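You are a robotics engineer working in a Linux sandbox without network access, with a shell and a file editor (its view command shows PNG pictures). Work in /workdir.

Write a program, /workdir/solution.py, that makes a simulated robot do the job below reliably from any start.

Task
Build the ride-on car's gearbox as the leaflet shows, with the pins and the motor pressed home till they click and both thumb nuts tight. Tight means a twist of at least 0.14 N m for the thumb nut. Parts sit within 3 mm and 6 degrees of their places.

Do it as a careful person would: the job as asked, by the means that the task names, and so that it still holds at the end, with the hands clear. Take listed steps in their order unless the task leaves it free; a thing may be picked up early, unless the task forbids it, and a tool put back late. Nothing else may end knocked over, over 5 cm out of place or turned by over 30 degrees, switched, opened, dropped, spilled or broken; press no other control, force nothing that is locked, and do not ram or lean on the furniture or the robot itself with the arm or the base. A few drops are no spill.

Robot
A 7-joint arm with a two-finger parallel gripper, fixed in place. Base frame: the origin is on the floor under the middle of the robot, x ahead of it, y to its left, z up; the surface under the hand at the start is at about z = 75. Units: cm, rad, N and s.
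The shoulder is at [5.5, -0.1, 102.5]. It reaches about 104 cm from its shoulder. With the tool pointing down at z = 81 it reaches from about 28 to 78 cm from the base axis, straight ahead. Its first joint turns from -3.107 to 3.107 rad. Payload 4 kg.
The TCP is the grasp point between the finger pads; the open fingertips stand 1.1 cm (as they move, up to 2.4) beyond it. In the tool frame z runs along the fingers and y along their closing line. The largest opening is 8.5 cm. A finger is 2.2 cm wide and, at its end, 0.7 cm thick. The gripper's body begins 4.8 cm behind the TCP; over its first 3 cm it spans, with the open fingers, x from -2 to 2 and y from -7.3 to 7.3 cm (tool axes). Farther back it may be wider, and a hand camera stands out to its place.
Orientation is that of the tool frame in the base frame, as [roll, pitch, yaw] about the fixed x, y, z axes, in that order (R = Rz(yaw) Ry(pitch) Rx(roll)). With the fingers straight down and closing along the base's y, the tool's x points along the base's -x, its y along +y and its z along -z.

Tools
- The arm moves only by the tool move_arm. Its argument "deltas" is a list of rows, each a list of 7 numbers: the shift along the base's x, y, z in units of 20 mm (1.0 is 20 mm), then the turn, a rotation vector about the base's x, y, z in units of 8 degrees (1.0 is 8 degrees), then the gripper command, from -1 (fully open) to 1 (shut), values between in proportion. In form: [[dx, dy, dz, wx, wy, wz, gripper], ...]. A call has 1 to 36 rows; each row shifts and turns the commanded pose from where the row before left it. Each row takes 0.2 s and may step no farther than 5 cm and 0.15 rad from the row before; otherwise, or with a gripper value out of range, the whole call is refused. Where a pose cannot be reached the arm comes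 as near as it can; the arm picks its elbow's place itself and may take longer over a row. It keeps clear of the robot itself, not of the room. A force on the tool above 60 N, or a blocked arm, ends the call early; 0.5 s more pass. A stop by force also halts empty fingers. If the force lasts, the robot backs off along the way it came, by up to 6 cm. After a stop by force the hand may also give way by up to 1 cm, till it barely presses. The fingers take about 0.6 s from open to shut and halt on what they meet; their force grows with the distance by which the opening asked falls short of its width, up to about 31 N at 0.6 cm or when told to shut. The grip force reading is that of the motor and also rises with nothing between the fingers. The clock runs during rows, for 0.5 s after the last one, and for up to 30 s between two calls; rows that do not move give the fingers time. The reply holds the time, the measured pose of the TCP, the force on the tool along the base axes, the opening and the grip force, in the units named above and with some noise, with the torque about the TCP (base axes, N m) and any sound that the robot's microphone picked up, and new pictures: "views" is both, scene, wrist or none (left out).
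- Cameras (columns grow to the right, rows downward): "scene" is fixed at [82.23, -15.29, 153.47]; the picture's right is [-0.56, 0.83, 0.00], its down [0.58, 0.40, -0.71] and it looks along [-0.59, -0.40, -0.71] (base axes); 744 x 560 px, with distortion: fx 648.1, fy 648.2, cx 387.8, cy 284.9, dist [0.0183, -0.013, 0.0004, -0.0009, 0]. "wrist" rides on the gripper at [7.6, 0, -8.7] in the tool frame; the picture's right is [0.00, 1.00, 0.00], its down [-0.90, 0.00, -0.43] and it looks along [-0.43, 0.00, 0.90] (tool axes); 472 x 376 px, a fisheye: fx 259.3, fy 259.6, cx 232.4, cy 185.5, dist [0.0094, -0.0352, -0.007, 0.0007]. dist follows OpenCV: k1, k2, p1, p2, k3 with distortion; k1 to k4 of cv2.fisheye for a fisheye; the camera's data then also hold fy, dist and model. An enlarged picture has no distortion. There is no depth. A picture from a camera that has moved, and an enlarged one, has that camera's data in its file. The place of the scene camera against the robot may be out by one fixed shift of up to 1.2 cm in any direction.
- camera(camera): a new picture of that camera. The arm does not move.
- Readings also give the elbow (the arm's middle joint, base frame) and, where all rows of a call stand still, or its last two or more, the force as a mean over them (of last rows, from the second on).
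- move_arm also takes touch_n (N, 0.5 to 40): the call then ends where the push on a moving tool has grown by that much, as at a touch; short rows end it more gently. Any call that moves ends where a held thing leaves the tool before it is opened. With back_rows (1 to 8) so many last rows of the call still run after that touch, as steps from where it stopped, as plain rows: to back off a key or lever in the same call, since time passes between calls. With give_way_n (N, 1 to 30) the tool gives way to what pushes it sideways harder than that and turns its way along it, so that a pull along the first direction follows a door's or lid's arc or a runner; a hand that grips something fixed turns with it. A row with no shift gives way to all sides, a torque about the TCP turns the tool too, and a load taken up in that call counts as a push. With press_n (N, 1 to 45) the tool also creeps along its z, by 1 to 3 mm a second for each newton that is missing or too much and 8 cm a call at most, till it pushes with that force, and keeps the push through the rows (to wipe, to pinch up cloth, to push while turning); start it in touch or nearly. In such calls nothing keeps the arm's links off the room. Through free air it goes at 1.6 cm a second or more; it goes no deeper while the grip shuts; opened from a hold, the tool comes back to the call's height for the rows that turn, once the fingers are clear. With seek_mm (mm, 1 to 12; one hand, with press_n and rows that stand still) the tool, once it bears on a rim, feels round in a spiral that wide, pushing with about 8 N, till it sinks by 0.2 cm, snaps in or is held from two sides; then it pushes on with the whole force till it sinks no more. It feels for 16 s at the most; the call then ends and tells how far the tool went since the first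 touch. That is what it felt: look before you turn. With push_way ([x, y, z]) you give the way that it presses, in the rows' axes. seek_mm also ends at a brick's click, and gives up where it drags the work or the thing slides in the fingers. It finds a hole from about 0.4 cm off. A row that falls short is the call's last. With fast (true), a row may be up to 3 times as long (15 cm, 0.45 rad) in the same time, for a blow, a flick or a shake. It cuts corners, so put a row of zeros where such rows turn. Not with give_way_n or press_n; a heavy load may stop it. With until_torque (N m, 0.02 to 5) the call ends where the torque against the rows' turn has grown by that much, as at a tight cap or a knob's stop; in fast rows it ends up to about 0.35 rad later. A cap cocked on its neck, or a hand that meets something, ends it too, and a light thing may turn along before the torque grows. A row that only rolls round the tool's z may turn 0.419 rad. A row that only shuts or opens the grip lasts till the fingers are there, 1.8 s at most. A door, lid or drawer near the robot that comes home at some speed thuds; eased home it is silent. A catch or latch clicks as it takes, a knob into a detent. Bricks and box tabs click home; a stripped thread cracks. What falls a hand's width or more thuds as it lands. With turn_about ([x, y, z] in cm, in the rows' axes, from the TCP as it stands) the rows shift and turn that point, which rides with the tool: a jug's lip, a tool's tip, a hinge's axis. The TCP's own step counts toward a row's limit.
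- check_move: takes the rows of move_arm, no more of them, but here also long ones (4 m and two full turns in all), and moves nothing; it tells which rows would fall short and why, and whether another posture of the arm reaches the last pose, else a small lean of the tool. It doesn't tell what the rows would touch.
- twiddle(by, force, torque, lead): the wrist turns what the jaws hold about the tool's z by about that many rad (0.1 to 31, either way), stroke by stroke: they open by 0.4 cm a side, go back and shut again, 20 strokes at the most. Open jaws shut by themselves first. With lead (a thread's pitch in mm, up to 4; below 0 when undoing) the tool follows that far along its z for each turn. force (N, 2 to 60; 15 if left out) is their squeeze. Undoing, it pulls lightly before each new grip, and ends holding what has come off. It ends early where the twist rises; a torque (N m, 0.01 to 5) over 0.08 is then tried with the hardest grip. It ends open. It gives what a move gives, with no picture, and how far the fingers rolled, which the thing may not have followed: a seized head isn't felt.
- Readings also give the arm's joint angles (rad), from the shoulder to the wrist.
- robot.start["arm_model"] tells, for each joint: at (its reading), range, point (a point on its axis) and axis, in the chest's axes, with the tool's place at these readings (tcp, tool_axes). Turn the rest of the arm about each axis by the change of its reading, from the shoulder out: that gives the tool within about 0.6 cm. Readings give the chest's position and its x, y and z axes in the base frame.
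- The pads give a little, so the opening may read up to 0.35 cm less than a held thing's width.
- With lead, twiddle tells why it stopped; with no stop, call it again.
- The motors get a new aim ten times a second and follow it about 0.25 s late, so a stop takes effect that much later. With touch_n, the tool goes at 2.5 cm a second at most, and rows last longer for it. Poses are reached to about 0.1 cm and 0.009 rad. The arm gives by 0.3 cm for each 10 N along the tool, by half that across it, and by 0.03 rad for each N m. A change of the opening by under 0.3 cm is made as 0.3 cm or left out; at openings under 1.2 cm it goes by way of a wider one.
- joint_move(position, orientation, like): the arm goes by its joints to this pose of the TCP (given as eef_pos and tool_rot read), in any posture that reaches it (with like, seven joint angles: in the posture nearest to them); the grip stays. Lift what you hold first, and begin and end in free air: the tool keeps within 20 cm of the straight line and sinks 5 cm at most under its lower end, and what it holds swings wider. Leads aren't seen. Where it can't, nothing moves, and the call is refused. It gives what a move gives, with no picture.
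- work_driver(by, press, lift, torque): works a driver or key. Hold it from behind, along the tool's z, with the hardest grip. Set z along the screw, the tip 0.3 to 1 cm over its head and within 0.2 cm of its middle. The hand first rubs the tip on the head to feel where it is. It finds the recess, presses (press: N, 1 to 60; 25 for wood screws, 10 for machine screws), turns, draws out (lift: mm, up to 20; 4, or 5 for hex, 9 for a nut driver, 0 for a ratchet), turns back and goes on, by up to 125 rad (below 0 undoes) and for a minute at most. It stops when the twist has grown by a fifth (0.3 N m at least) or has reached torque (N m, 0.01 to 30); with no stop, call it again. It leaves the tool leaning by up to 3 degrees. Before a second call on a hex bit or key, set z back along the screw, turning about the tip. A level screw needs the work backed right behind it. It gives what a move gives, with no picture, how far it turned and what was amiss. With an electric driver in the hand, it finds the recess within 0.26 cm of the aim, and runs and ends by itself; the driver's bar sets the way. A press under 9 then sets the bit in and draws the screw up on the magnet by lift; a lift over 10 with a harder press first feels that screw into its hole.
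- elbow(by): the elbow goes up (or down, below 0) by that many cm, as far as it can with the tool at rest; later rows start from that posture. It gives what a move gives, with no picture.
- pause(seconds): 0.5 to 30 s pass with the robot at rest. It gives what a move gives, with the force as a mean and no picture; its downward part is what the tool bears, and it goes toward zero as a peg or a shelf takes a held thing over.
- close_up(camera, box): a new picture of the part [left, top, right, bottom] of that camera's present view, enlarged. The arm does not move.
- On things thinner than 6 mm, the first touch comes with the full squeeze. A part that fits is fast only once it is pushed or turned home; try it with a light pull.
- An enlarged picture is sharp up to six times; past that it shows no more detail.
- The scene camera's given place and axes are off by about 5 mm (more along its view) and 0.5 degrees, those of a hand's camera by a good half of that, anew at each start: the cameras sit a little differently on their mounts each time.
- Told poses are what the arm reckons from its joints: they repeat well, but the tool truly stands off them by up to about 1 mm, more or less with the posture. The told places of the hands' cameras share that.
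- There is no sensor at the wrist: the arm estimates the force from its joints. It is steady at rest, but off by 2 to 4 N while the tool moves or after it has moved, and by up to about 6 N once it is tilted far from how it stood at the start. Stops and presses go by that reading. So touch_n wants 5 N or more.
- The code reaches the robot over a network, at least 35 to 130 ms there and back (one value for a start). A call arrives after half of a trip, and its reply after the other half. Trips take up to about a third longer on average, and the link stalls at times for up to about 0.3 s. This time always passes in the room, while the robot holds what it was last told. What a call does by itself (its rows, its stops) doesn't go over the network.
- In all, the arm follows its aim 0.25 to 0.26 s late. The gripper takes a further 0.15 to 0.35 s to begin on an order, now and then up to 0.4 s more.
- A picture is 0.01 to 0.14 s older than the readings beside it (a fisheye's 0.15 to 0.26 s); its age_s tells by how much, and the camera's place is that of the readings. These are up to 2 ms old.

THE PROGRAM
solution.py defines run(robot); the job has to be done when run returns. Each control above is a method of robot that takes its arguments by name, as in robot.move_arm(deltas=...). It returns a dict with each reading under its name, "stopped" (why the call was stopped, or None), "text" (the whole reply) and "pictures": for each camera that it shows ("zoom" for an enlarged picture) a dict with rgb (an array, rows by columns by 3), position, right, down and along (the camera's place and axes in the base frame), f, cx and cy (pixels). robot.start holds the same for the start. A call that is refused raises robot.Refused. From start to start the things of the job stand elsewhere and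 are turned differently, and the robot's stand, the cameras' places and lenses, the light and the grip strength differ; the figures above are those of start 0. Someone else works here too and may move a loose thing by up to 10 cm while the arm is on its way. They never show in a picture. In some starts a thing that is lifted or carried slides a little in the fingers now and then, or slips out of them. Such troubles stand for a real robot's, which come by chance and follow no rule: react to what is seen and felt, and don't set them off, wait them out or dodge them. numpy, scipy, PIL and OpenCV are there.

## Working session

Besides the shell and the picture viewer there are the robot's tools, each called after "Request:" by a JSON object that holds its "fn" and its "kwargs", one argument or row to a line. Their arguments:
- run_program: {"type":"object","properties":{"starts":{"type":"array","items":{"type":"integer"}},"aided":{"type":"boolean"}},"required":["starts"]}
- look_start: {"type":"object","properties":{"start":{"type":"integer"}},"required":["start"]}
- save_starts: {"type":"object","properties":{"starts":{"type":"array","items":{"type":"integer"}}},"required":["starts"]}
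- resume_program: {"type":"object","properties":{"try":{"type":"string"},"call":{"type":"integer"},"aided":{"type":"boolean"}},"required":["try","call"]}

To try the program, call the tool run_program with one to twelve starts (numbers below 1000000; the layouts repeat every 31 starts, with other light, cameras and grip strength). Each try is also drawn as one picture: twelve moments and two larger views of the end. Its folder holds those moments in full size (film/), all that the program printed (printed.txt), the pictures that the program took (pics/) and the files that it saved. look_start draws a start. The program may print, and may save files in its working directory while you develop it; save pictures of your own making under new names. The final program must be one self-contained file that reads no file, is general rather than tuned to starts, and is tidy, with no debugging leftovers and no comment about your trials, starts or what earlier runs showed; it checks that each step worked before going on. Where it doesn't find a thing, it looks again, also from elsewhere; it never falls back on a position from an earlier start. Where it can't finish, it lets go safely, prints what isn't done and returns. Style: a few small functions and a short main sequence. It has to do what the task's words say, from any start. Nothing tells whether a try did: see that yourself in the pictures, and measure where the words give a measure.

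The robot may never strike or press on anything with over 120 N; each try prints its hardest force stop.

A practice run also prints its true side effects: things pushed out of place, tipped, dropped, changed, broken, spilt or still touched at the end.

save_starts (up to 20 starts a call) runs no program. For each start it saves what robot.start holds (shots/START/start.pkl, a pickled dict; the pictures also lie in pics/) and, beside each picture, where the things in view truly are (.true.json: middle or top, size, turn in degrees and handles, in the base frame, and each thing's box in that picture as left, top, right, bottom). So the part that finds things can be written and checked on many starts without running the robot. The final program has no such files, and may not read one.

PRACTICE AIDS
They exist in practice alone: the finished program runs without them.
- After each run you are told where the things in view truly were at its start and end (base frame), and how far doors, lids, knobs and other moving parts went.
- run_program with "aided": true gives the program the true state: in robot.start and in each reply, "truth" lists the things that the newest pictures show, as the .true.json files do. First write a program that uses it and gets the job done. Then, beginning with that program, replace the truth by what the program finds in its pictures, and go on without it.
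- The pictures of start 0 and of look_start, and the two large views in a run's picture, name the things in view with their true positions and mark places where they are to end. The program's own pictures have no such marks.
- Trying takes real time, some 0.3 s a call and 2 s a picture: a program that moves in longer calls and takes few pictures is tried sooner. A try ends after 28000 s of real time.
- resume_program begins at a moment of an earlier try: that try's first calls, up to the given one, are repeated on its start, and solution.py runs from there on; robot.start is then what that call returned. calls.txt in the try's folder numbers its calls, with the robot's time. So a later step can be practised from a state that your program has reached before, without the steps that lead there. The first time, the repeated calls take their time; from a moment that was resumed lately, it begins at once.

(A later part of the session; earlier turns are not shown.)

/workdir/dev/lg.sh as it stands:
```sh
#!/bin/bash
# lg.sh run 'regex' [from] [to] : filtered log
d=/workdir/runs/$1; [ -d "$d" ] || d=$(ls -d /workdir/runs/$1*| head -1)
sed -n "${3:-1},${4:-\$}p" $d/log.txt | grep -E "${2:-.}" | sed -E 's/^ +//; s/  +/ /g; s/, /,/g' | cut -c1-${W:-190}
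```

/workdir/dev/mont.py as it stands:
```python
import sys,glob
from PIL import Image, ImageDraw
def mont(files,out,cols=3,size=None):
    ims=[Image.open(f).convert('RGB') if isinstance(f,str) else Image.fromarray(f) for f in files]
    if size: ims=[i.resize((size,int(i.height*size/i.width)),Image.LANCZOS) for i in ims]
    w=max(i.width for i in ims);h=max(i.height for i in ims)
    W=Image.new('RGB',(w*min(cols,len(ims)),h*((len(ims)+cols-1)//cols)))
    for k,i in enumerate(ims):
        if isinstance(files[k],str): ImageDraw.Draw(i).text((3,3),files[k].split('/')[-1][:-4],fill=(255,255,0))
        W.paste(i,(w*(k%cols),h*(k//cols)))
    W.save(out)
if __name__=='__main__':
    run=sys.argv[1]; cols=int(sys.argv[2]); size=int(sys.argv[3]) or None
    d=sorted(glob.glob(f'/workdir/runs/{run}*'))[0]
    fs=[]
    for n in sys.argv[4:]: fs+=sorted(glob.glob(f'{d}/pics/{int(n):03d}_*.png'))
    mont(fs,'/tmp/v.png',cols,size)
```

```bash
cd /workdir; cat dev/src/1_models.py
```

```text
"""Builds the ride-on car's gearbox: four pins, four gears, cover, two thumb nuts, motor.

Each thing is modelled as a few rounded prisms. That one model gives the edges to match in
the pictures, tells what hides what, and keeps the hand clear of it.
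Units are cm, rad and N. Poses are 4x4 matrices, in the base frame unless said otherwise.
"""
from collections import namedtuple
from contextlib import suppress
from functools import lru_cache

import cv2
import numpy as np
from numpy.lib.stride_tricks import sliding_window_view
from numpy.linalg import inv, norm
from scipy.spatial.transform import Rotation


class Setback(Exception):
    """A step did not work out, and may be tried again."""


class Impasse(Exception):
    """The job cannot go on."""


# ---------------------------------------------------------------- poses

X, Y, Z = np.eye(3)


def pose(position=(0, 0, 0), turn=(0, 0, 0)):
    """Poses from positions and rotation vectors."""
    position, turn = np.broadcast_arrays(np.asarray(position, float), np.asarray(turn, float))
    poses = np.tile(np.eye(4), position.shape[:-1] + (1, 1))
    rotations = Rotation.from_rotvec(turn.reshape(-1, 3).copy()).as_matrix()
    poses[..., :3, :3] = rotations.reshape(position.shape + (3,))
    poses[..., :3, 3] = position
    return poses


def about(axis, angles):
    return pose(turn=np.multiply.outer(angles, axis))


def apply(poses, points):
    return points @ np.swapaxes(poses[..., :3, :3], -1, -2) + poses[..., None, :3, 3]


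def point(poses, local):
    return poses[..., :3, :3] @ np.asarray(local, float) + poses[..., :3, 3]


def difference(start, end):
    """The shift and the rotation vector that lead from one pose to another."""
    turn = Rotation.from_matrix(end[:3, :3] @ start[:3, :3].T).as_rotvec()
    return np.r_[end[:3, 3] - start[:3, 3], turn]


def nudged(start, step):
    """The pose shifted by step[:3] and turned about its own origin by step[3:]."""
    end = pose(turn=step[3:]) @ start
    end[:3, 3] = start[:3, 3] + step[:3]
    return end


def raised(poses, height):
    return pose(np.multiply.outer(height, Z)) @ poses


def tilt(poses):
    """The angle between a pose's z and the upright."""
    return np.arccos(np.clip(poses[..., 2, 2], -1, 1))


def swing(start, end):
    """The rotation vector of the shortest turn between two unit vectors."""
    axis = np.cross(start, end)
    sine = norm(axis, axis=-1, keepdims=True)
    return axis / (sine + 1e-12) * np.arctan2(sine, np.sum(start * end, -1, keepdims=True))


def grid(*axes):
    return np.stack(np.meshgrid(*axes, indexing='ij'), -1).reshape(-1, len(axes))


def circle(count):
    return np.arange(count) * 2 * np.pi / count


DOWN = about(X, np.pi)


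# ---------------------------------------------------------------- shapes

# A rectangle grown by a radius, standing from low to high. Its edges name the lines that
# show in pictures: top, bottom, sides, inner top. Painted ones have the shape's colour.
Prism = namedtuple('Prism', 'x y half_x half_y radius low high wall edges painted')
# Where the pads may close on a part: round the z axis of a frame, from some headings.
Handle = namedtuple('Handle', 'width low high headings cost frame', defaults=(circle(24), 0, pose()))
# Log red/green, log blue/green and log brightness, less those of the board's wood.
Colour = namedtuple('Colour', 'mean spread')


def rod(radius, low, high, edges='', at=(0, 0), wall=999, painted=True):
    return Prism(*at, 0, 0, radius, low, high, wall, edges, painted)


def block(half_x, half_y, low, high, edges='', at=(0, 0), radius=0, wall=999, painted=True):
    return Prism(*at, half_x - radius, half_y - radius, radius, low, high, wall, edges, painted)


def ring(radius, height, at=(0, 0)):
    return rod(radius, height, height, 't', at)


def outline(prism, height, spacing, inset=0):
    """Points round a prism at some height, each followed by its tangent."""
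    radius, half = prism.radius - inset, np.array([prism.half_x, prism.half_y])
    count = 4 * max(3, round(np.pi / 2 * radius / spacing)) if radius else 0
    normals = np.exp(2j * np.pi * (np.arange(count) + .5) / max(count, 1))[:, None].view(float)
    pieces = [np.c_[np.sign(normals) * half + radius * normals, normals[:, ::-1] * [-1, 1]]]
    for along in np.eye(2)[half > 0]:
        steps = np.linspace(-1, 1, int(2 * half @ along / spacing) + 2)[:, None] * half * along
        for side in (-1, 1):
            pieces.append(np.c_[steps + side * (half + radius) * along[::-1], 0 * steps + along])
    flat = np.concatenate(pieces)
    return np.insert(flat + [prism.x, prism.y, 0, 0], [2, 4], [height, 0], axis=1)


def flanks(prism, eye, spacing):
    """Points and tangents of the two upright lines that bound a prism as seen from the eye."""
    centre, half = np.array([prism.x, prism.y]), np.array([prism.half_x, prism.half_y])
    heights = np.arange(prism.low + spacing / 2, prism.high, spacing)[:, None]
    lines = []
    for side in (-1, 1):
        corner = centre
        for _ in range(2):
            way = eye[:2] - corner
            angle = np.arctan2(way[1], way[0]) + side * np.arccos(min(1, prism.radius / norm(way)))
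            normal = np.array([np.cos(angle), np.sin(angle)])
            corner = centre + np.sign(normal) * half
        lines.append(np.r_[corner + prism.radius * normal, 0, Z] + heights * np.r_[Z, 0, 0, 0])
    return np.concatenate(lines)


class Shape:
    """The model of a thing.

    It is searched for in cells of the size grain. Beyond is a shape whose edges must not show,
    as they would where a long line is mistaken for the thing.
    """

    def __init__(self, prisms, grain=.3, colour=None, handles=(), symmetric=True, beyond=None):
        self.prisms, self.grain, self.colour = prisms, grain, colour
        self.handles, self.symmetric, self.beyond = handles, symmetric, beyond
        solids = [p for p in prisms if p.high > p.low]
        self.table = np.array([p[:8] for p in solids]).T
        self.rims = np.concatenate([np.zeros((0, 6))] + [
            outline(p, height, 1.5 * grain, inset) for p in prisms for key, height, inset in
            (('t', p.high, 0), ('b', p.low, 0), ('i', p.high, p.wall)) if key in p.edges])
        self.hulls = [(p.painted, self._skin(p, p.high - p.low)) for p in solids]
        self.hull = np.concatenate([hull for _, hull in self.hulls])
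        self.skin = np.concatenate([self._skin(p, self._spacing(p)) for p in solids])
        self.centre = (self.hull.min(0) + self.hull.max(0)) / 2
        self.radius = norm(self.hull - self.centre, axis=1).max()

    @staticmethod
    def _spacing(prism):
        return max(.6, (min(prism.half_x, prism.half_y) + prism.radius) * .6)

    def _skin(self, prism, rise):
        heights = np.linspace(prism.low, prism.high, round((prism.high - prism.low) / rise + .49) + 1)
        return np.concatenate([outline(prism, z, self._spacing(prism))[:, :3] for z in heights])

    def edges(self, eye):
        """Points and tangents of the lines to be expected from the eye, hidden ones too."""
        sides = [flanks(p, eye, 1.5 * self.grain) for p in self.prisms if 's' in p.edges]
        return np.concatenate([self.rims] + sides)

    def _section(self, x, y):
        """Signed distances from the prisms' outlines, for x and y taken from their middles."""
        half_x, half_y, radius = self.table[2:5]
        x, y = abs(x) - half_x, abs(y) - half_y
        return np.hypot(np.maximum(x, 0), np.maximum(y, 0)) + np.minimum(np.maximum(x, y), 0) - radius

    def distance(self, points):
        """The signed distance of points from the shape."""
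        x, y, z = np.moveaxis(points, -1, 0)[..., None]
        low, high, wall = self.table[5:]
        across = self._section(x - self.table[0], y - self.table[1])
        across, along = np.maximum(across, -across - wall), np.maximum(low - z, z - high)
        outside = np.hypot(np.maximum(across, 0), np.maximum(along, 0))
        return (outside + np.minimum(np.maximum(across, along), 0)).min(-1)

    def hides(self, points, eye, skin=.015):
        """Which of the points the shape hides from the eye."""
        length = norm(eye - points, axis=1)[:, None]
        dx, dy, dz = ((eye - points) / length + 1e-9).T[..., None]
        x, y, z = points.T[..., None]
        middle_x, middle_y, half_x, half_y, _, low, high, wall = self.table
        x, y = x - middle_x, y - middle_y
        levels = np.array([low + skin - z, high - skin - z]) / dz
        enter, leave = np.maximum(levels.min(0), 0), np.minimum(levels.max(0), length - 3)
        nearest = [((i * half_x - x) * dx + (j * half_y - y) * dy) / (dx * dx + dy * dy)
                   for i, j in ((0, 0), (1, 1), (1, -1), (-1, 1), (-1, -1))]
        steps = np.clip([enter, leave, *nearest], enter, leave)
        gaps = self._section(x + steps * dx, y + steps * dy)
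        return ((enter < leave) & (gaps.min(0) < -skin) & (gaps.max(0) > skin - wall)).any(1)


def fingertip(opening):
    """How far the fingertips stand beyond the TCP."""
    return np.sqrt(5.712 ** 2 - (opening / 2 - .49) ** 2) - 3.27


@lru_cache(maxsize=None)
def hand_shape(opening):
    tip, half = fingertip(opening), opening / 2
    fingers = [prism for side in (-1, 1) for prism in (
        block(1.1, .35, tip - 3.75, tip, at=(0, side * (half + .35))),
        block(.8, .3, tip - 3.75, tip - .6, at=(0, side * (half + 1))),
        block(1.6, 1.4, -3, tip - 3.75, at=(0, side * (half + 1.4))))]
    return Shape(fingers + [
        block(2, min(half + 4.6, 7.3), -4.8, -3, wall=3.6), block(2, 7, -7.8, -4.8),
        rod(3.8, -17, -7.8), block(1.5, 1.5, -11.5, -8.5, at=(8.2, 0)),
        block(1.4, 2.5, -12.5, -8, at=(-5.1, 0)), block(3.6, 4.5, -17, -14, at=(3.6, 0)),
        rod(4.7, -37, -17)])


def gear_shape(teeth, pinion, wheel, hub, top, colour):
    """A gear of module 1 mm: its pinion below, the wheel, and the hub on top."""
    pitch, (low, high) = teeth / 20, wheel
    prisms = [rod(pitch + .08, low, high, 'tb'), ring(pitch - .42, high), ring(max(.4 * pitch, .81), high),
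              rod(hub, high, top, 'tbs'), ring(.27, top), ring(.27, 0)]
    handles = [Handle(2 * hub, high, top), Handle(2 * pitch + .2, low, high, cost=3)]
    if pinion:
        prisms.append(rod(pinion / 20 + .08, 0, low, 'bs'))
        handles.append(Handle(pinion / 10 + .16, 0, low, cost=5))
    return Shape(prisms, .03 * pitch + .03, colour, handles)


# The board, the case and the leaflet have their z = 0 on the board, and x toward the motor.
BOARD_Z, BOARD_THICKNESS, CASE_FLOOR, RACK_TOP = 76.4, 1.4, .3, 1.35
BOSSES = [(-4.7, 0, 1.2), (-.74, 1.061, 1.2), (1.8, -.717, 2.15), (4.337, .466, 3.08)]
STUDS = [(-1.6, -3.1), (2.4, 3.1)]
RACK = [(x, -6.2) for x in (-16.1, -19.5, -22.9, -26.3)]
MOTOR_AXIS = (6.701, .05)
WOOD = (.17, -.36, 4.8)

# The board comes with the table, the case's floor, and a strip behind it that is left to other things.
BOARD = Shape([block(33, 14, -30, 0, 't'), block(90, 60, -30, -BOARD_THICKNESS),
               block(8.8, 4.2, -30, CASE_FLOOR, radius=2.9), block(24, 10, -BOARD_THICKNESS, 2.2, at=(-28, 33))])
FITTINGS = Shape(
    [block(6.2, 1.15, 0, RACK_TOP, 't', (-21.2, -6.2), wall=.9), rod(1.9, 0, 2.8, 'ts', (8.8, 10))]
    + [rod(1.1, 0, RACK_TOP, at=hole, wall=.85) for hole in RACK]
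    + [rod(.25, 0, 1.5, at=(x, y)) for x in (16.3, 26.3) for y in (-7, 7)]
    + [block(1.05, .55, 0, 1, at=(x, y)) for x in (-4.2, 0, 4.2) for y in (-5, 5)]
    + [block(.55, 1.05, 0, 1, at=(x, 0)) for x in (-9.57, 9.57)])
LEAFLET = Shape([block(21, 15.1, -8, 0, 't', (0, 15.1))], grain=.4)
CASE = Shape(
    [block(9, 4.4, 0, 2.13, 'tbi', radius=3.06, wall=.31)]
    + [prism for x, y, top in BOSSES for prism in (
        rod(.51, .3, top - .14, 'ts', (x, y), wall=.26), ring(.262, top - .14, (x, y)))]
    + [prism for at in STUDS for prism in (
        rod(.465, .3, 5.55, 'ts', at), rod(.24, 5.55, 7.02, 's', at), ring(.155, 7.1, at))],
    .12, Colour((-.2, .39, -.3), (.09, .12, 1)), symmetric=False)
COVER = Shape(
    [block(9, 4.4, 0, 3.62, 'tbs', radius=3.06, wall=.31), block(8.8, 4.2, 3.4, 3.62, radius=2.9),
     block(2.5, .55, 3.62, 4.85, 'tbs', (-.5, 0)),
     rod(1.69, 3.62, 4.62, 'tbsi', MOTOR_AXIS, wall=.254), ring(.71, 3.77, MOTOR_AXIS),
     rod(1.5, 3.62, 3.96, 'tb', (-5.5, 0))] + [ring(.28, 3.62, at) for at in STUDS],
    .15, Colour((-.12, .19, .2), (.06, .07, .8)),
    [Handle(1.2, 3.62, 4.85, circle(2), 0, pose(-.5 * X)),
     Handle(5, 3.62, 4.85, circle(2) + np.pi / 2, 1.5, pose(-.5 * X)),
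     Handle(3.38, 3.62, 4.62, circle(24), 3, pose((*MOTOR_AXIS, 0)))], symmetric=False)
PIN = Shape([rod(.25, .1, 5.1, 'tbs'), ring(.15, 5.2), ring(.15, 0)], .06,
            handles=[Handle(.5, low, low + 1.7, cost=cost) for low, cost in ((3.5, 0), (2.6, 2), (1.75, 3))]
            + [Handle(5.2, -.25, .25, circle(2), 8, pose(2.6 * Z, turn * X)) for turn in (np.pi / 2, -np.pi / 2)],
            beyond=Shape([rod(.25, -1.3, -.2, 's'), rod(.25, 5.4, 6.5, 's')], .06))
NUT = Shape([rod(1.065, .3, 1.3, 'tbs'), rod(.7, 0, .3, 'bs'), ring(.28, 1.3), ring(.28, 0)], .05,
            Colour((.8, .18, -.5), (.3, .2, 1.2)), [Handle(2.16, .3, 1.3)])
MOTOR = Shape(
    [rod(.55, 0, .8, 'tbs', painted=False), rod(.12, .8, 1.6, painted=False),
     rod(.55, 1.6, 1.9, painted=False), rod(1.385, 1.9, 5.85, 'tbs', painted=False),
     rod(1.385, 5.85, 6.35, 'ts'), rod(.41, 6.35, 6.7, 't', painted=False)],
    .09, Colour((-.2, .42, -1.2), (.14, .2, .6)), [Handle(2.77, 3.6, 6.3)])
GEARS = {
    'output gear': gear_shape(68, 0, (0, .8), 1.05, 2.0, Colour((-.15, .29, .5), (.07, .09, .6))),
    'blue gear': gear_shape(50, 14, (.9, 1.7), .65, 2.6, Colour((-.6, .8, -.2), (.2, .25, 1.2))),
    'orange gear': gear_shape(44, 12, (.9, 1.7), .65, 2.6, Colour((.4, -.44, -.1), (.12, .22, 1.2))),
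    'green gear': gear_shape(38, 12, (.9, 1.7), .65, 2.4, Colour((-.8, -.2, -.3), (.25, .25, 1.2)))}


class Body:
    """A thing in the room. Its pose is None till it is found, and in the tool frame while held."""

    def __init__(self, name, shape, seat=None, place=None):
        self.name, self.shape, self.seat, self.pose = name, shape, seat, place
        self.held = False

    def frame(self, tool):
        return tool if self.held else np.eye(4)

    def where(self, tool):
        return self.frame(tool) @ self.pose

    @property
    def centre(self):
        return point(self.pose, self.shape.centre)

    def distance(self, points):
        return self.shape.distance(apply(inv(self.pose), points))
```

```bash
cd /workdir; ls runs | grep 027; W=170 dev/lg.sh 027_start99 'choose_grasp|pick|=====|SETBACK|check|inspect|!|lower|gap|drag|set_down|end,' | sed -n 1,90p
```

```text
027_start100
027_start101
027_start126
027_start52
027_start54
027_start57
027_start59
027_start94
027_start96
027_start97
027_start98
027_start99
0 #1 ! out of reach,approached as far as the arm can: row 1
102 #27 inspect True motor [28.7,-3.49,-0.04] t0.0 y-50.1 
102 #27 ===== pin 1
124 #33 inspect True pin 1 [-16.08,-6.22,-0.02] t0.0 y170.5 
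124 #33 choose_grasp pin 1 cost 0.41 lean 6 slant 6 w 0.5 at [0.16,-0.04,5.93] twist 42 (8s)
163 #38 pick w 0.48 hand [-0.42,-0.0,5.83] ax [0.105,0.0,-0.995] 
170 #44 measure_gap hand [-0.57,-0.02,7.25] ax [0.094,0.002,-0.996] 
181 #53 lower 0.40 of 0.30 off [-0.05,0.01] lag 0.03 F [0.9,-0.3,0.8] 
183 #55 lower 1.27 of 1.20 off [-0.01,-0.03] lag 0.26 F [-0.3,1.0,4.0] 
188 #60 check SETBACK it does not stand in its seat
188 #60 attempt SETBACK it does not stand in its seat
209 #70 inspect True pin 1 [-4.7,0.03,1.37] t0.0 y103.2 
209 #70 choose_grasp pin 1 cost 0.44 lean 6 slant 6 w 0.5 at [-0.12,-0.12,5.93] twist -72 
249 #75 pick w 0.48 hand [-0.47,-0.0,5.93] ax [0.105,0.0,-0.995] 
258 #81 measure_gap hand [-0.63,-0.06,8.16] ax [0.095,0.021,-0.995] 
265 #86 lower 0.33 of 0.30 off [0.0,-0.02] lag 0.03 F [0.8,0.1,0.2] 
268 #88 lower 1.23 of 1.20 off [0.03,-0.03] lag 0.01 F [1.0,-0.6,0.0] 
272 #93 check [-4.57,-0.09,0.12] t2.7 y171.7 left -0.18 off [-0.16,-0.03] 
291 #106 check SETBACK it does not stand in its seat
291 #106 attempt SETBACK it does not stand in its seat
315 #117 inspect True pin 1 [-4.69,0.04,1.17] t0.0 y22.4 
315 #117 choose_grasp pin 1 cost 0.42 lean 6 slant 6 w 0.5 at [0.08,-0.14,5.93] twist 6 (8s)
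329 #122 pick w 0.48 hand [-0.43,-0.0,5.94] ax [0.105,0.0,-0.995] 
335 #128 measure_gap hand [-0.43,-0.04,5.97] ax [0.11,0.003,-0.994] 
342 #134 lower -1.03 of 0.30 off [0.13,-0.02] lag 0.77 F [0.1,-0.5,8.5] 
345 #137 dragging False 
346 #140 measure_gap hand [-0.59,-0.03,6.46] ax [0.13,0.0,-0.991] 
356 #149 lower -0.56 of 0.30 off [0.2,-0.03] lag 0.73 F [1.6,-0.8,7.5] 
358 #152 dragging False 
365 #158 measure_gap hand [-0.65,-0.07,6.86] ax [0.129,0.016,-0.992] 
375 #165 lower -0.10 of 0.30 off [0.15,-0.06] lag 0.79 F [0.6,-0.2,10.7] 
377 #168 dragging False 
379 #171 measure_gap hand [-0.4,-0.05,5.59] ax [0.102,0.017,-0.995] 
385 #175 lower -1.38 of 0.30 off [0.19,-0.03] lag 0.74 F [-2.0,1.9,10.7] 
387 #178 dragging False 
394 #184 measure_gap hand [-0.47,-0.05,5.75] ax [0.098,0.012,-0.995] 
402 #190 lower -1.22 of 0.30 off [0.01,0.01] lag 0.73 F [-0.1,0.0,10.0] 
404 #193 dragging False 
405 #196 measure_gap hand [-0.31,-0.06,5.31] ax [0.067,0.009,-0.998] 
414 #203 lower -1.63 of 0.30 off [0.14,-0.15] lag 0.79 F [0.3,1.7,13.5] 
416 #206 dragging False 
424 #213 measure_gap hand [-0.34,-0.04,5.47] ax [0.081,0.009,-0.997] 
433 #221 lower -1.43 of 0.30 off [0.07,0.1] lag 0.79 F [-0.3,1.4,14.7] 
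435 #224 dragging False 
439 #228 measure_gap hand [-0.51,-0.04,5.94] ax [0.109,0.004,-0.994] 
447 #235 lower -0.97 of 0.30 off [0.08,-0.12] lag 0.81 F [-0.9,0.7,8.8] 
449 #238 dragging False 
456 #244 measure_gap hand [-0.26,-0.04,5.37] ax [0.078,0.017,-0.997] 
465 #251 lower -1.52 of 0.30 off [0.17,-0.02] lag 0.78 F [-0.4,0.6,12.0] 
467 #254 dragging False 
470 #258 measure_gap hand [-0.42,-0.03,5.82] ax [0.112,0.0,-0.994] 
478 #266 lower -1.12 of 0.30 off [-0.14,0.02] lag 0.75 F [-1.1,-0.2,7.9] 
480 #269 dragging False 
487 #275 measure_gap hand [-0.4,-0.02,5.38] ax [0.133,-0.001,-0.991] 
498 #285 ! heard: snap
499 #285 lower -0.70 of 0.30 off [0.3,-0.12] lag 0.40 F [1.5,-0.9,7.2] CLICK 
499 #285 lower -0.70 of 1.20 off [0.3,-0.12] lag 0.40 F [1.5,-0.9,7.2] CLICK 
504 #288 check [-4.7,-0.0,0.3] t0.0 y-143.7 left -0.00 off [0.0,0.0] 
504 #288 ===== pin 2
520 #295 inspect True pin 2 [-19.33,-6.23,0.06] t0.2 y17.2 
520 #295 choose_grasp pin 2 cost 0.67 lean 6 slant 6 w 0.5 at [0.16,-0.04,5.93] twist 39 (5s)
535 #300 pick w 0.48 hand [-0.37,-0.0,5.82] ax [0.105,0.0,-0.995] 
544 #306 measure_gap hand [-0.42,-0.03,5.88] ax [0.102,0.005,-0.995] 
552 #312 lower -0.15 of 0.30 off [0.07,-0.1] lag 0.76 F [0.1,-0.6,8.8] 
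555 #315 dragging False 
556 #318 measure_gap hand [-0.45,-0.03,5.93] ax [0.11,-0.0,-0.994] 
565 #325 lower -0.08 of 0.30 off [0.1,-0.15] lag 0.73 F [-0.2,-0.9,8.9] 
568 #328 dragging False 
574 #334 measure_gap hand [-0.45,-0.01,6.56] ax [0.091,-0.006,-0.996] 
581 #339 lower 0.35 of 0.30 off [-0.05,-0.06] lag -0.04 F [2.2,-1.8,-0.7] 
585 #342 lower 0.59 of 1.20 off [0.22,-0.25] lag 1.11 F [0.8,-1.1,14.1] 
590 #347 check SETBACK it does not stand in its seat
590 #347 attempt SETBACK it does not stand in its seat
612 #357 inspect True pin 2 [1.07,4.46,1.55] t89.7 y-97.1 
612 #357 choose_grasp pin 2 cost 15.26 lean 84 slant 6 w 0.5 at [-2.1,0.0,3.47] twist -28 (104s)
612 #357 choose_grasp pin 2 cost 16.79 lean 102 slant 19 w 0.5 at [-2.08,-0.56,1.73] twist -24 (72s)
648 #360 pick SETBACK the fingers met something
648 #360 attempt SETBACK the fingers met something
671 #371 inspect True pin 2 [1.17,4.55,1.66] t90.1 y-96.9 
671 #371 choose_grasp pin 2 cost 14.40 lean 84 slant 16 w 0.5 at [-1.78,0.48,3.44] twist -21 (86s)
671 #371 choose_grasp pin 2 cost 16.53 lean 96 slant 6 w 0.5 at [-2.31,-0.0,1.75] twist -28 (83s)
708 #374 pick SETBACK the fingers met something
708 #374 attempt SETBACK the fingers met something
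729 #384 inspect False pin 2 [0.84,4.5,0.61] t89.9 y-96.9 
776 #392 inspect False pin 2 [-15.13,-7.2,0.65] t89.7 y179.6 
869 #407 inspect False pin 2 [-14.28,-7.43,1.72] t89.7 y-175.9 
913 #414 inspect False pin 2 [-19.11,-6.02,0.04] t0.2 y12.5 
960 #421 inspect False pin 2 [29.75,-1.75,0.47] t89.8 y-130.7 
1002 #427 inspect False pin 2 [-3.86,-4.37,1.28] t0.3 y15.6 
1046 #433 inspect False pin 2 [7.07,9.25,1.58] t90.1 y-62.1 
```

```bash
cd /workdir; W=230 dev/lg.sh 027_start99 '.' | sed -n 1,140p | tail -n +25; cat dev/off.py
```

```text
60 #21 leads orange gear [(0.72,[15.0,13.0]),(0.02,[-0.0,-8.0]),(0.02,[40.0,18.0])] 
60 #21 search19 orange gear [17,19] score 1.47 [15.15,12.85,0.05] t1.9 y138.7 13.7s
60 #21 survey orange gear [[15.0,13.0,0.0],None] (14s)
60 #21 leads green gear [(0.79,[7.0,-10.0])] 
60 #21 search20 green gear [17,15] score 1.11 [7.22,-10.83,0.25] t29.1 y122.0 13.2s
60 #21 survey green gear [[7.0,-11.0,0.0],None] (14s)
60 #21 leads cover [(0.72,[-32.0,8.0]),(0.27,[38.0,-6.0]),(0.22,[-0.0,-15.0]),(0.11,[-19.0,-16.0]),(0.07,[1.0,17.0])] 
60 #21 search21 cover [13,15] score 1.25 [-31.1,12.56,-0.63] t2.5 y80.9 11.2s
60 #21 survey cover [[-31.0,13.0,-1.0],None] (12s)
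60 #21 leads thumb nut 1 [(0.67,[-8.0,-9.0]),(0.62,[-1.0,-9.0]),(0.1,[28.0,19.0]),(0.1,[13.0,22.0]),(0.13,[31.0,24.0]),(0.12,[34.0,24.0]),(0.14,[-13.0,24.0]),(0.11,[17.0,24.0]),(0.1,[14.0,24.0])] 
60 #21 search22 thumb nut 1 [15,17] score 1.32 [-8.28,-8.66,1.53] t174.0 y-52.3 12.3s
60 #21 survey thumb nut 1 [[-8.0,-9.0,2.0],None] (14s)
60 #21 leads thumb nut 2 [(0.62,[-1.0,-9.0]),(0.16,[-8.0,-9.0]),(0.1,[28.0,19.0]),(0.1,[13.0,22.0]),(0.13,[31.0,24.0]),(0.12,[34.0,24.0]),(0.14,[-13.0,24.0]),(0.11,[17.0,24.0]),(0.1,[14.0,24.0])] 
60 #21 search23 thumb nut 2 [17,15] score 1.11 [-1.15,-8.68,1.57] t162.9 y-64.6 11.1s
60 #21 survey thumb nut 2 [[-1.0,-9.0,2.0],None] (13s)
60 #21 leads motor [(0.3,[28.0,-3.0]),(0.19,[-2.0,-17.0]),(0.08,[29.0,14.0]),(0.07,[1.0,3.0]),(0.06,[-2.0,-3.0]),(0.04,[3.0,-3.0]),(0.17,[-9.0,23.0]),(0.03,[17.0,-2.0]),(0.02,[-35.0,2.0])] 
60 #21 search24 motor [19,17] score 1.53 [28.54,-3.54,0.04] t1.0 y16.3 13.0s
60 #21 search25 motor [19,17] score 1.53 [28.52,-3.55,0.04] t1.1 y12.1 13.2s
60 #21 survey motor [[29.0,-4.0,0.0],None] (27s)
102 #27 search26 motor [23,25,27] score 1.66 [28.7,-3.5,-0.04] t0.1 y86.0 18.1s
102 #27 fit27 [23,25,27] motor d[0.0,-0.0,0.0] r1.5 a[1.54,1.65,1.76]
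102 #27 fit28 [23,25,27] motor d[-0.0,0.0,-0.0] r0.2 a[1.55,1.65,1.76]
102 #27 inspect True motor [28.7,-3.49,-0.04] t0.0 y-50.1 
102 #27 ===== pin 1
124 #33 search29 pin 1 [29,31,33] score 0.86 [-16.08,-6.23,-0.02] t0.1 y156.1 0.6s
124 #33 search30 pin 1 [29,31,33] score 0.11 [-14.8,-7.27,0.25] t90.0 y-179.7 5.7s
124 #33 search31 pin 1 [29,31,33] score 0.87 [-16.08,-6.23,-0.02] t0.0 y160.0 0.6s
124 #33 search32 pin 1 [29,31,33] score 0.21 [-14.88,-7.39,0.53] t90.0 y179.8 6.1s
124 #33 search33 pin 1 [29,31,33] score 0.78 [-16.07,-6.36,0.16] t0.0 y129.2 0.6s
124 #33 search34 pin 1 [29,31,33] score 0.00 [-15.11,-4.34,-1.15] t90.0 y-47.3 2.4s
124 #33 search35 pin 1 [29,31,33] score 0.00 [-15.72,-5.77,-1.49] t0.0 y24.3 0.3s
124 #33 search36 pin 1 [29,31,33] score 0.61 [-14.71,-7.6,1.59] t90.0 y-176.4 5.6s
124 #33 search37 pin 1 [29,31,33] score 0.45 [-16.08,-6.22,1.35] t0.0 y115.4 0.4s
124 #33 search38 pin 1 [29,31,33] score 0.40 [-20.04,-7.14,-0.21] t68.2 y-7.9 22.8s
124 #33 search39 pin 1 [29,31,33] score 0.71 [-20.14,-7.53,0.85] t79.9 y-3.0 23.3s
124 #33 fit40 [29,31,33] pin 1 d[-0.03,-0.0,0.0] r0.5 a[0.79,0.6,1.27]
124 #33 fit41 [29,31,33] pin 1 d[-0.02,-0.01,-0.0] r0.0 a[0.8,0.64,1.13]
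124 #33 inspect True pin 1 [-16.08,-6.22,-0.02] t0.0 y170.5 
124 #33 choose_grasp pin 1 cost 0.41 lean 6 slant 6 w 0.5 at [0.16,-0.04,5.93] twist 42 (8s)
156 #35 fit42 [35] pin 1 d[-0.04,0.04,-0.0] r0.0 a[0.83]
163 #38 pick w 0.48 hand [-0.42,-0.0,5.83] ax [0.105,0.0,-0.995] 
166 #40 fit43 [40] case d[-0.03,0.03,0.01] r0.0 a[0.67]
166 #41 fit44 [41] pin 1 d[0.0,-0.03,0.0] r0.1 a[0.53]
166 #41 fit45 [41] pin 1 d[-0.04,-0.0,-0.02] r0.1 a[0.56]
170 #44 fit46 [44] case d[0.0,0.0,-0.0] r0.0 a[0.24] | scene d[-0.0,-0.0,-0.0] r0.0
170 #44 fit47 [40,43,44] pin 1 d[0.02,0.01,-0.02] r0.3 a[0.74,0.07,-0.06] | case d[0.01,-0.02,-0.01] r0.1 a[0.68,0.53,0.24] | scene d[0.02,0.01,-0.0] r0.0
170 #44 fit48 [40,43,44] pin 1 d[0.03,0.0,0.07] r0.8 a[0.5,0.55,0.63] | case d[0.0,-0.0,0.0] r0.0 a[0.68,0.53,0.25] | scene d[-0.0,-0.0,-0.0] r0.0
170 #44 measure_gap hand [-0.57,-0.02,7.25] ax [0.094,0.002,-0.996] 
181 #53 lower 0.40 of 0.30 off [-0.05,0.01] lag 0.03 F [0.9,-0.3,0.8] 
183 #55 lower 1.27 of 1.20 off [-0.01,-0.03] lag 0.26 F [-0.3,1.0,4.0] 
188 #60 fit49 [60] case d[0.0,-0.0,-0.0] r0.0 a[0.2] | scene d[-0.03,0.02,-0.0] r0.0
188 #60 fit50 [59,60] pin 1 d[-0.09,-0.03,0.09] r0.7 a[0.87,0.47] | case d[0.02,-0.04,0.01] r0.0 a[0.71,0.2] | scene d[0.05,0.01,-0.01] r0.0
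188 #60 fit51 [59,60] pin 1 d[0.02,-0.01,-0.01] r0.2 a[1.54,0.28] | case d[-0.0,0.0,0.01] r0.0 a[0.7,0.2] | scene d[0.01,0.01,-0.0] r0.0
188 #60 check SETBACK it does not stand in its seat
188 #60 attempt SETBACK it does not stand in its seat
209 #70 search52 pin 1 [66,68,70] score 0.90 [-4.69,0.03,1.26] t0.1 y154.7 0.9s
209 #70 search53 pin 1 [66,68,70] score -0.12 [-2.71,-0.81,0.24] t89.9 y167.9 6.4s
209 #70 search54 pin 1 [66,68,70] score 0.44 [-4.3,0.46,-0.1] t0.0 y40.0 0.3s
209 #70 search55 pin 1 [66,68,70] score 0.21 [-3.96,0.28,0.54] t89.9 y-179.1 4.6s
209 #70 search56 pin 1 [66,68,70] score 0.88 [-4.34,0.42,0.29] t0.0 y21.7 0.7s
209 #70 search57 pin 1 [66,68,70] score 0.00 [-3.6,1.87,-1.16] t90.1 y-47.4 3.0s
209 #70 search58 pin 1 [66,68,70] score 0.00 [-4.77,2.1,-1.5] t0.1 y-8.7 0.4s
209 #70 search59 pin 1 [66,68,70] score 0.36 [-3.98,-0.03,1.59] t89.9 y177.6 6.3s
209 #70 search60 pin 1 [66,68,70] score 0.77 [-4.7,0.03,1.35] t0.0 y75.8 0.4s
209 #70 search61 pin 1 [66,68,70] score 0.76 [-4.42,0.27,0.41] t4.4 y57.3 16.5s
209 #70 search62 pin 1 [66,68,70] score 0.79 [-4.42,0.26,0.5] t5.2 y59.5 16.9s
209 #70 fit63 [66,68,70] pin 1 d[-0.02,0.0,0.05] r0.5 a[0.74,1.61,1.37]
209 #70 fit64 [66,68,70] pin 1 d[-0.02,-0.01,0.06] r0.1 a[0.81,1.54,1.38]
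209 #70 inspect True pin 1 [-4.7,0.03,1.37] t0.0 y103.2 
209 #70 choose_grasp pin 1 cost 0.44 lean 6 slant 6 w 0.5 at [-0.12,-0.12,5.93] twist -72 
242 #72 fit65 [72] pin 1 d[-0.02,-0.01,-0.0] r0.4 a[0.86]
249 #75 pick w 0.48 hand [-0.47,-0.0,5.93] ax [0.105,0.0,-0.995] 
255 #77 fit66 [77] case d[0.03,0.01,-0.0] r0.0 a[0.31]
255 #78 fit67 [78] pin 1 d[-0.0,-0.01,-0.0] r0.1 a[-0.18]
255 #78 fit68 [78] pin 1 d[0.02,-0.01,0.01] r0.5 a[-0.04]
258 #81 fit69 [81] case d[-0.0,0.0,-0.0] r0.0 a[0.4] | scene d[0.01,-0.0,-0.0] r0.0
258 #81 fit70 [77,80,81] pin 1 d[0.02,-0.02,0.01] r0.7 a[0.28,-0.18,0.62] | case d[0.01,-0.01,0.01] r0.1 a[0.31,0.47,0.39] | scene d[0.0,-0.03,0.0] r0.0
258 #81 fit71 [77,80,81] pin 1 d[0.02,-0.03,-0.03] r0.5 a[0.3,0.01,0.76] | case d[0.01,-0.0,0.0] r0.1 a[0.31,0.47,0.39] | scene d[0.01,-0.01,-0.0] r0.0
258 #81 measure_gap hand [-0.63,-0.06,8.16] ax [0.095,0.021,-0.995] 
265 #86 lower 0.33 of 0.30 off [0.0,-0.02] lag 0.03 F [0.8,0.1,0.2] 
268 #88 lower 1.23 of 1.20 off [0.03,-0.03] lag 0.01 F [1.0,-0.6,0.0] 
272 #93 fit72 [93] case d[0.0,-0.0,-0.0] r0.0 a[0.21] | scene d[-0.01,-0.01,-0.0] r0.0
272 #93 fit73 [92,93] pin 1 d[-0.12,-0.03,-0.14] r1.8 a[1.0,0.64] | case d[-0.04,-0.02,-0.0] r0.1 a[0.67,0.22] | scene d[0.0,0.03,-0.01] r0.0
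272 #93 fit74 [92,93] pin 1 d[-0.07,-0.02,-0.05] r1.0 a[0.98,0.59] | case d[-0.0,0.0,-0.0] r0.0 a[0.67,0.22] | scene d[-0.0,0.01,-0.01] r0.0
272 #93 check [-4.57,-0.09,0.12] t2.7 y171.7 left -0.18 off [-0.16,-0.03] 
291 #106 fit75 [106] case d[0.0,-0.0,-0.0] r0.0 a[0.29] | scene d[-0.01,-0.01,-0.0] r0.0
291 #106 fit76 [105,106] pin 1 d[0.01,0.05,0.14] r1.6 a[0.88,0.21] | case d[-0.0,-0.0,-0.0] r0.0 a[0.65,0.29] | scene d[0.0,0.0,-0.0] r0.0
291 #106 fit77 [105,106] pin 1 d[0.04,0.01,-0.07] r0.3 a[1.77,-0.01] | case d[0.0,-0.0,0.0] r0.0 a[0.65,0.29] | scene d[0.0,0.01,-0.0] r0.0
291 #106 check SETBACK it does not stand in its seat
291 #106 attempt SETBACK it does not stand in its seat
315 #117 search78 pin 1 [112,115,117] score 1.17 [-4.69,0.04,1.16] t0.1 y160.4 0.9s
315 #117 fit79 [112,115,117] pin 1 d[-0.01,-0.01,0.01] r0.3 a[0.98,1.51,1.34]
315 #117 fit80 [112,115,117] pin 1 d[-0.02,-0.01,-0.0] r0.1 a[0.98,1.5,1.37]
315 #117 inspect True pin 1 [-4.69,0.04,1.17] t0.0 y22.4 
315 #117 choose_grasp pin 1 cost 0.42 lean 6 slant 6 w 0.5 at [0.08,-0.14,5.93] twist 6 (8s)
322 #119 fit81 [119] pin 1 d[-0.01,0.03,-0.0] r0.2 a[1.45]
329 #122 pick w 0.48 hand [-0.43,-0.0,5.94] ax [0.105,0.0,-0.995] 
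332 #124 fit82 [124] case d[-0.04,-0.0,-0.0] r0.0 a[0.27]
332 #125 fit83 [125] pin 1 d[0.0,0.01,0.0] r0.4 a[0.06]
332 #125 fit84 [125] pin 1 d[-0.01,-0.01,-0.02] r0.1 a[0.08]
335 #128 fit85 [128] case d[-0.0,-0.0,-0.0] r0.0 a[0.06] | scene d[-0.0,-0.01,-0.0] r0.0
335 #128 fit86 [124,127] pin 1 d[0.01,-0.03,-0.02] r0.5 a[0.17,0.08] | case d[-0.02,-0.0,-0.01] r0.1 a[0.27,0.3] | scene d[0.0,0.0,0.0] r0.0
335 #128 fit87 [124,127] pin 1 d[0.0,-0.01,-0.0] r0.2 a[0.17,0.1] | case d[-0.01,-0.0,-0.01] r0.0 a[0.27,0.3] | scene d[0.0,0.0,0.0] r0.0
335 #128 measure_gap hand [-0.43,-0.04,5.97] ax [0.11,0.003,-0.994] 
342 #134 lower -1.03 of 0.30 off [0.13,-0.02] lag 0.77 F [0.1,-0.5,8.5] 
345 #137 fit88 [136,137] case d[-0.08,-0.16,0.01] r1.5 a[0.49,0.09]
345 #137 dragging False 
346 #140 fit89 [140] case d[0.0,-0.0,-0.0] r0.0 a[0.08] | scene d[-0.02,-0.01,-0.0] r0.0
346 #140 fit90 [124,139] pin 1 d[-0.1,0.02,-0.02] r1.2 a[0.16,0.16] | case d[-0.0,-0.0,-0.01] r0.0 a[0.27,0.37] | scene d[0.0,0.0,0.0] r0.0
346 #140 fit91 [124,139] pin 1 d[0.0,-0.0,0.01] r0.1 a[0.22,0.17] | case d[0.0,-0.0,0.0] r0.0 a[0.27,0.37] | scene d[0.0,0.0,0.0] r0.0
346 #140 measure_gap hand [-0.59,-0.03,6.46] ax [0.13,0.0,-0.991] 
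356 #149 lower -0.56 of 0.30 off [0.2,-0.03] lag 0.73 F [1.6,-0.8,7.5] 
358 #152 fit92 [151,152] case d[-0.06,-0.12,-0.03] r1.7 a[0.5,0.07]
358 #152 dragging False 
362 #154 fit93 [154] case d[0.04,0.04,0.0] r0.0 a[0.27]
362 #155 fit94 [155] pin 1 d[-0.0,-0.01,-0.0] r0.5 a[-0.18]
"offline helpers"
import sys,glob,pickle,os,time,numpy as np,cv2
os.system('cat /workdir/dev/src/*.py > /workdir/dev/clean.py')
sys.path[:0]=['/workdir/dev','/workdir']
from clean import *
import clean
from mont import mont
_h=open('/workdir/dev/hooks.py').read(); exec(_h[_h.index('def state'):_h.index('def save')])
def rd(x,k=2): return np.round(np.asarray(x,float),k).tolist()
def rundir(r): return sorted(glob.glob(f'/workdir/runs/{r}'+('' if 'start' in r else '*')))[0]
class Fake:
    def __init__(s,st): s.start={**st['reply'],'pictures':st['lenses']}
def cell_of(st):
    c=Cell(Fake(st)); c.B=restore(c,st); return c
def load(r,name): return pickle.load(open(f'{rundir(r)}/{name}.pkl','rb'))
def view(r,i,c):
    d=load(r,'v%04d'%i); p=d['picture']; p['rgb']=cv2.imdecode(p['rgb'],1); v=View(p,c.arm.cameras[d['name']],d['tool'],d['width']); v.id=i; return v
def draw(v,bodies,world,crop=None):
    im=v.picture['rgb'].copy()
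    for b,col in zip(bodies,[(255,0,255),(0,255,255),(255,255,0)]*9):
        if b.pose is None: continue
        T=b.where(v.tool); l,n=v.edges(b.shape,T,[w for w in world if w is not b])
        for p in v.project(apply(T,l))[0] if len(l) else []: cv2.circle(im,tuple(np.round(p*16).astype(int)),11,col,-1,cv2.LINE_AA,4)
    if crop:
        (u,),(s,)=v.project(point(bodies[0].where(v.tool),bodies[0].shape.centre)); h=int(crop/s); im=cv2.getRectSubPix(im,(2*h,2*h),tuple(map(float,u))); im=cv2.resize(im,(472,472))
    h,w=im.shape[:2]
    return im if w==472 else cv2.resize(im[:,(w-h)//2:(w+h)//2],(472,472),interpolation=cv2.INTER_AREA)
def show(r,n,when='after',crop=None):
    f=load(r,'f%03d'%n); c=cell_of(f[when]); bs=[c.B[k] for k in (f['spreads'] if f['kind']=='fit' else [f['body']]) if k in c.B]
    return [draw(view(r,i,c),bs,c.world,crop) for i in f['views']]
if __name__=='__main__':
    ims=[]; 
    for a in sys.argv[3:]:
        if 'start' in a: r=a
        else: ims+=show(r,int(a))
    mont(ims,'/tmp/v.png',int(sys.argv[1]),int(sys.argv[2]) or None)
```

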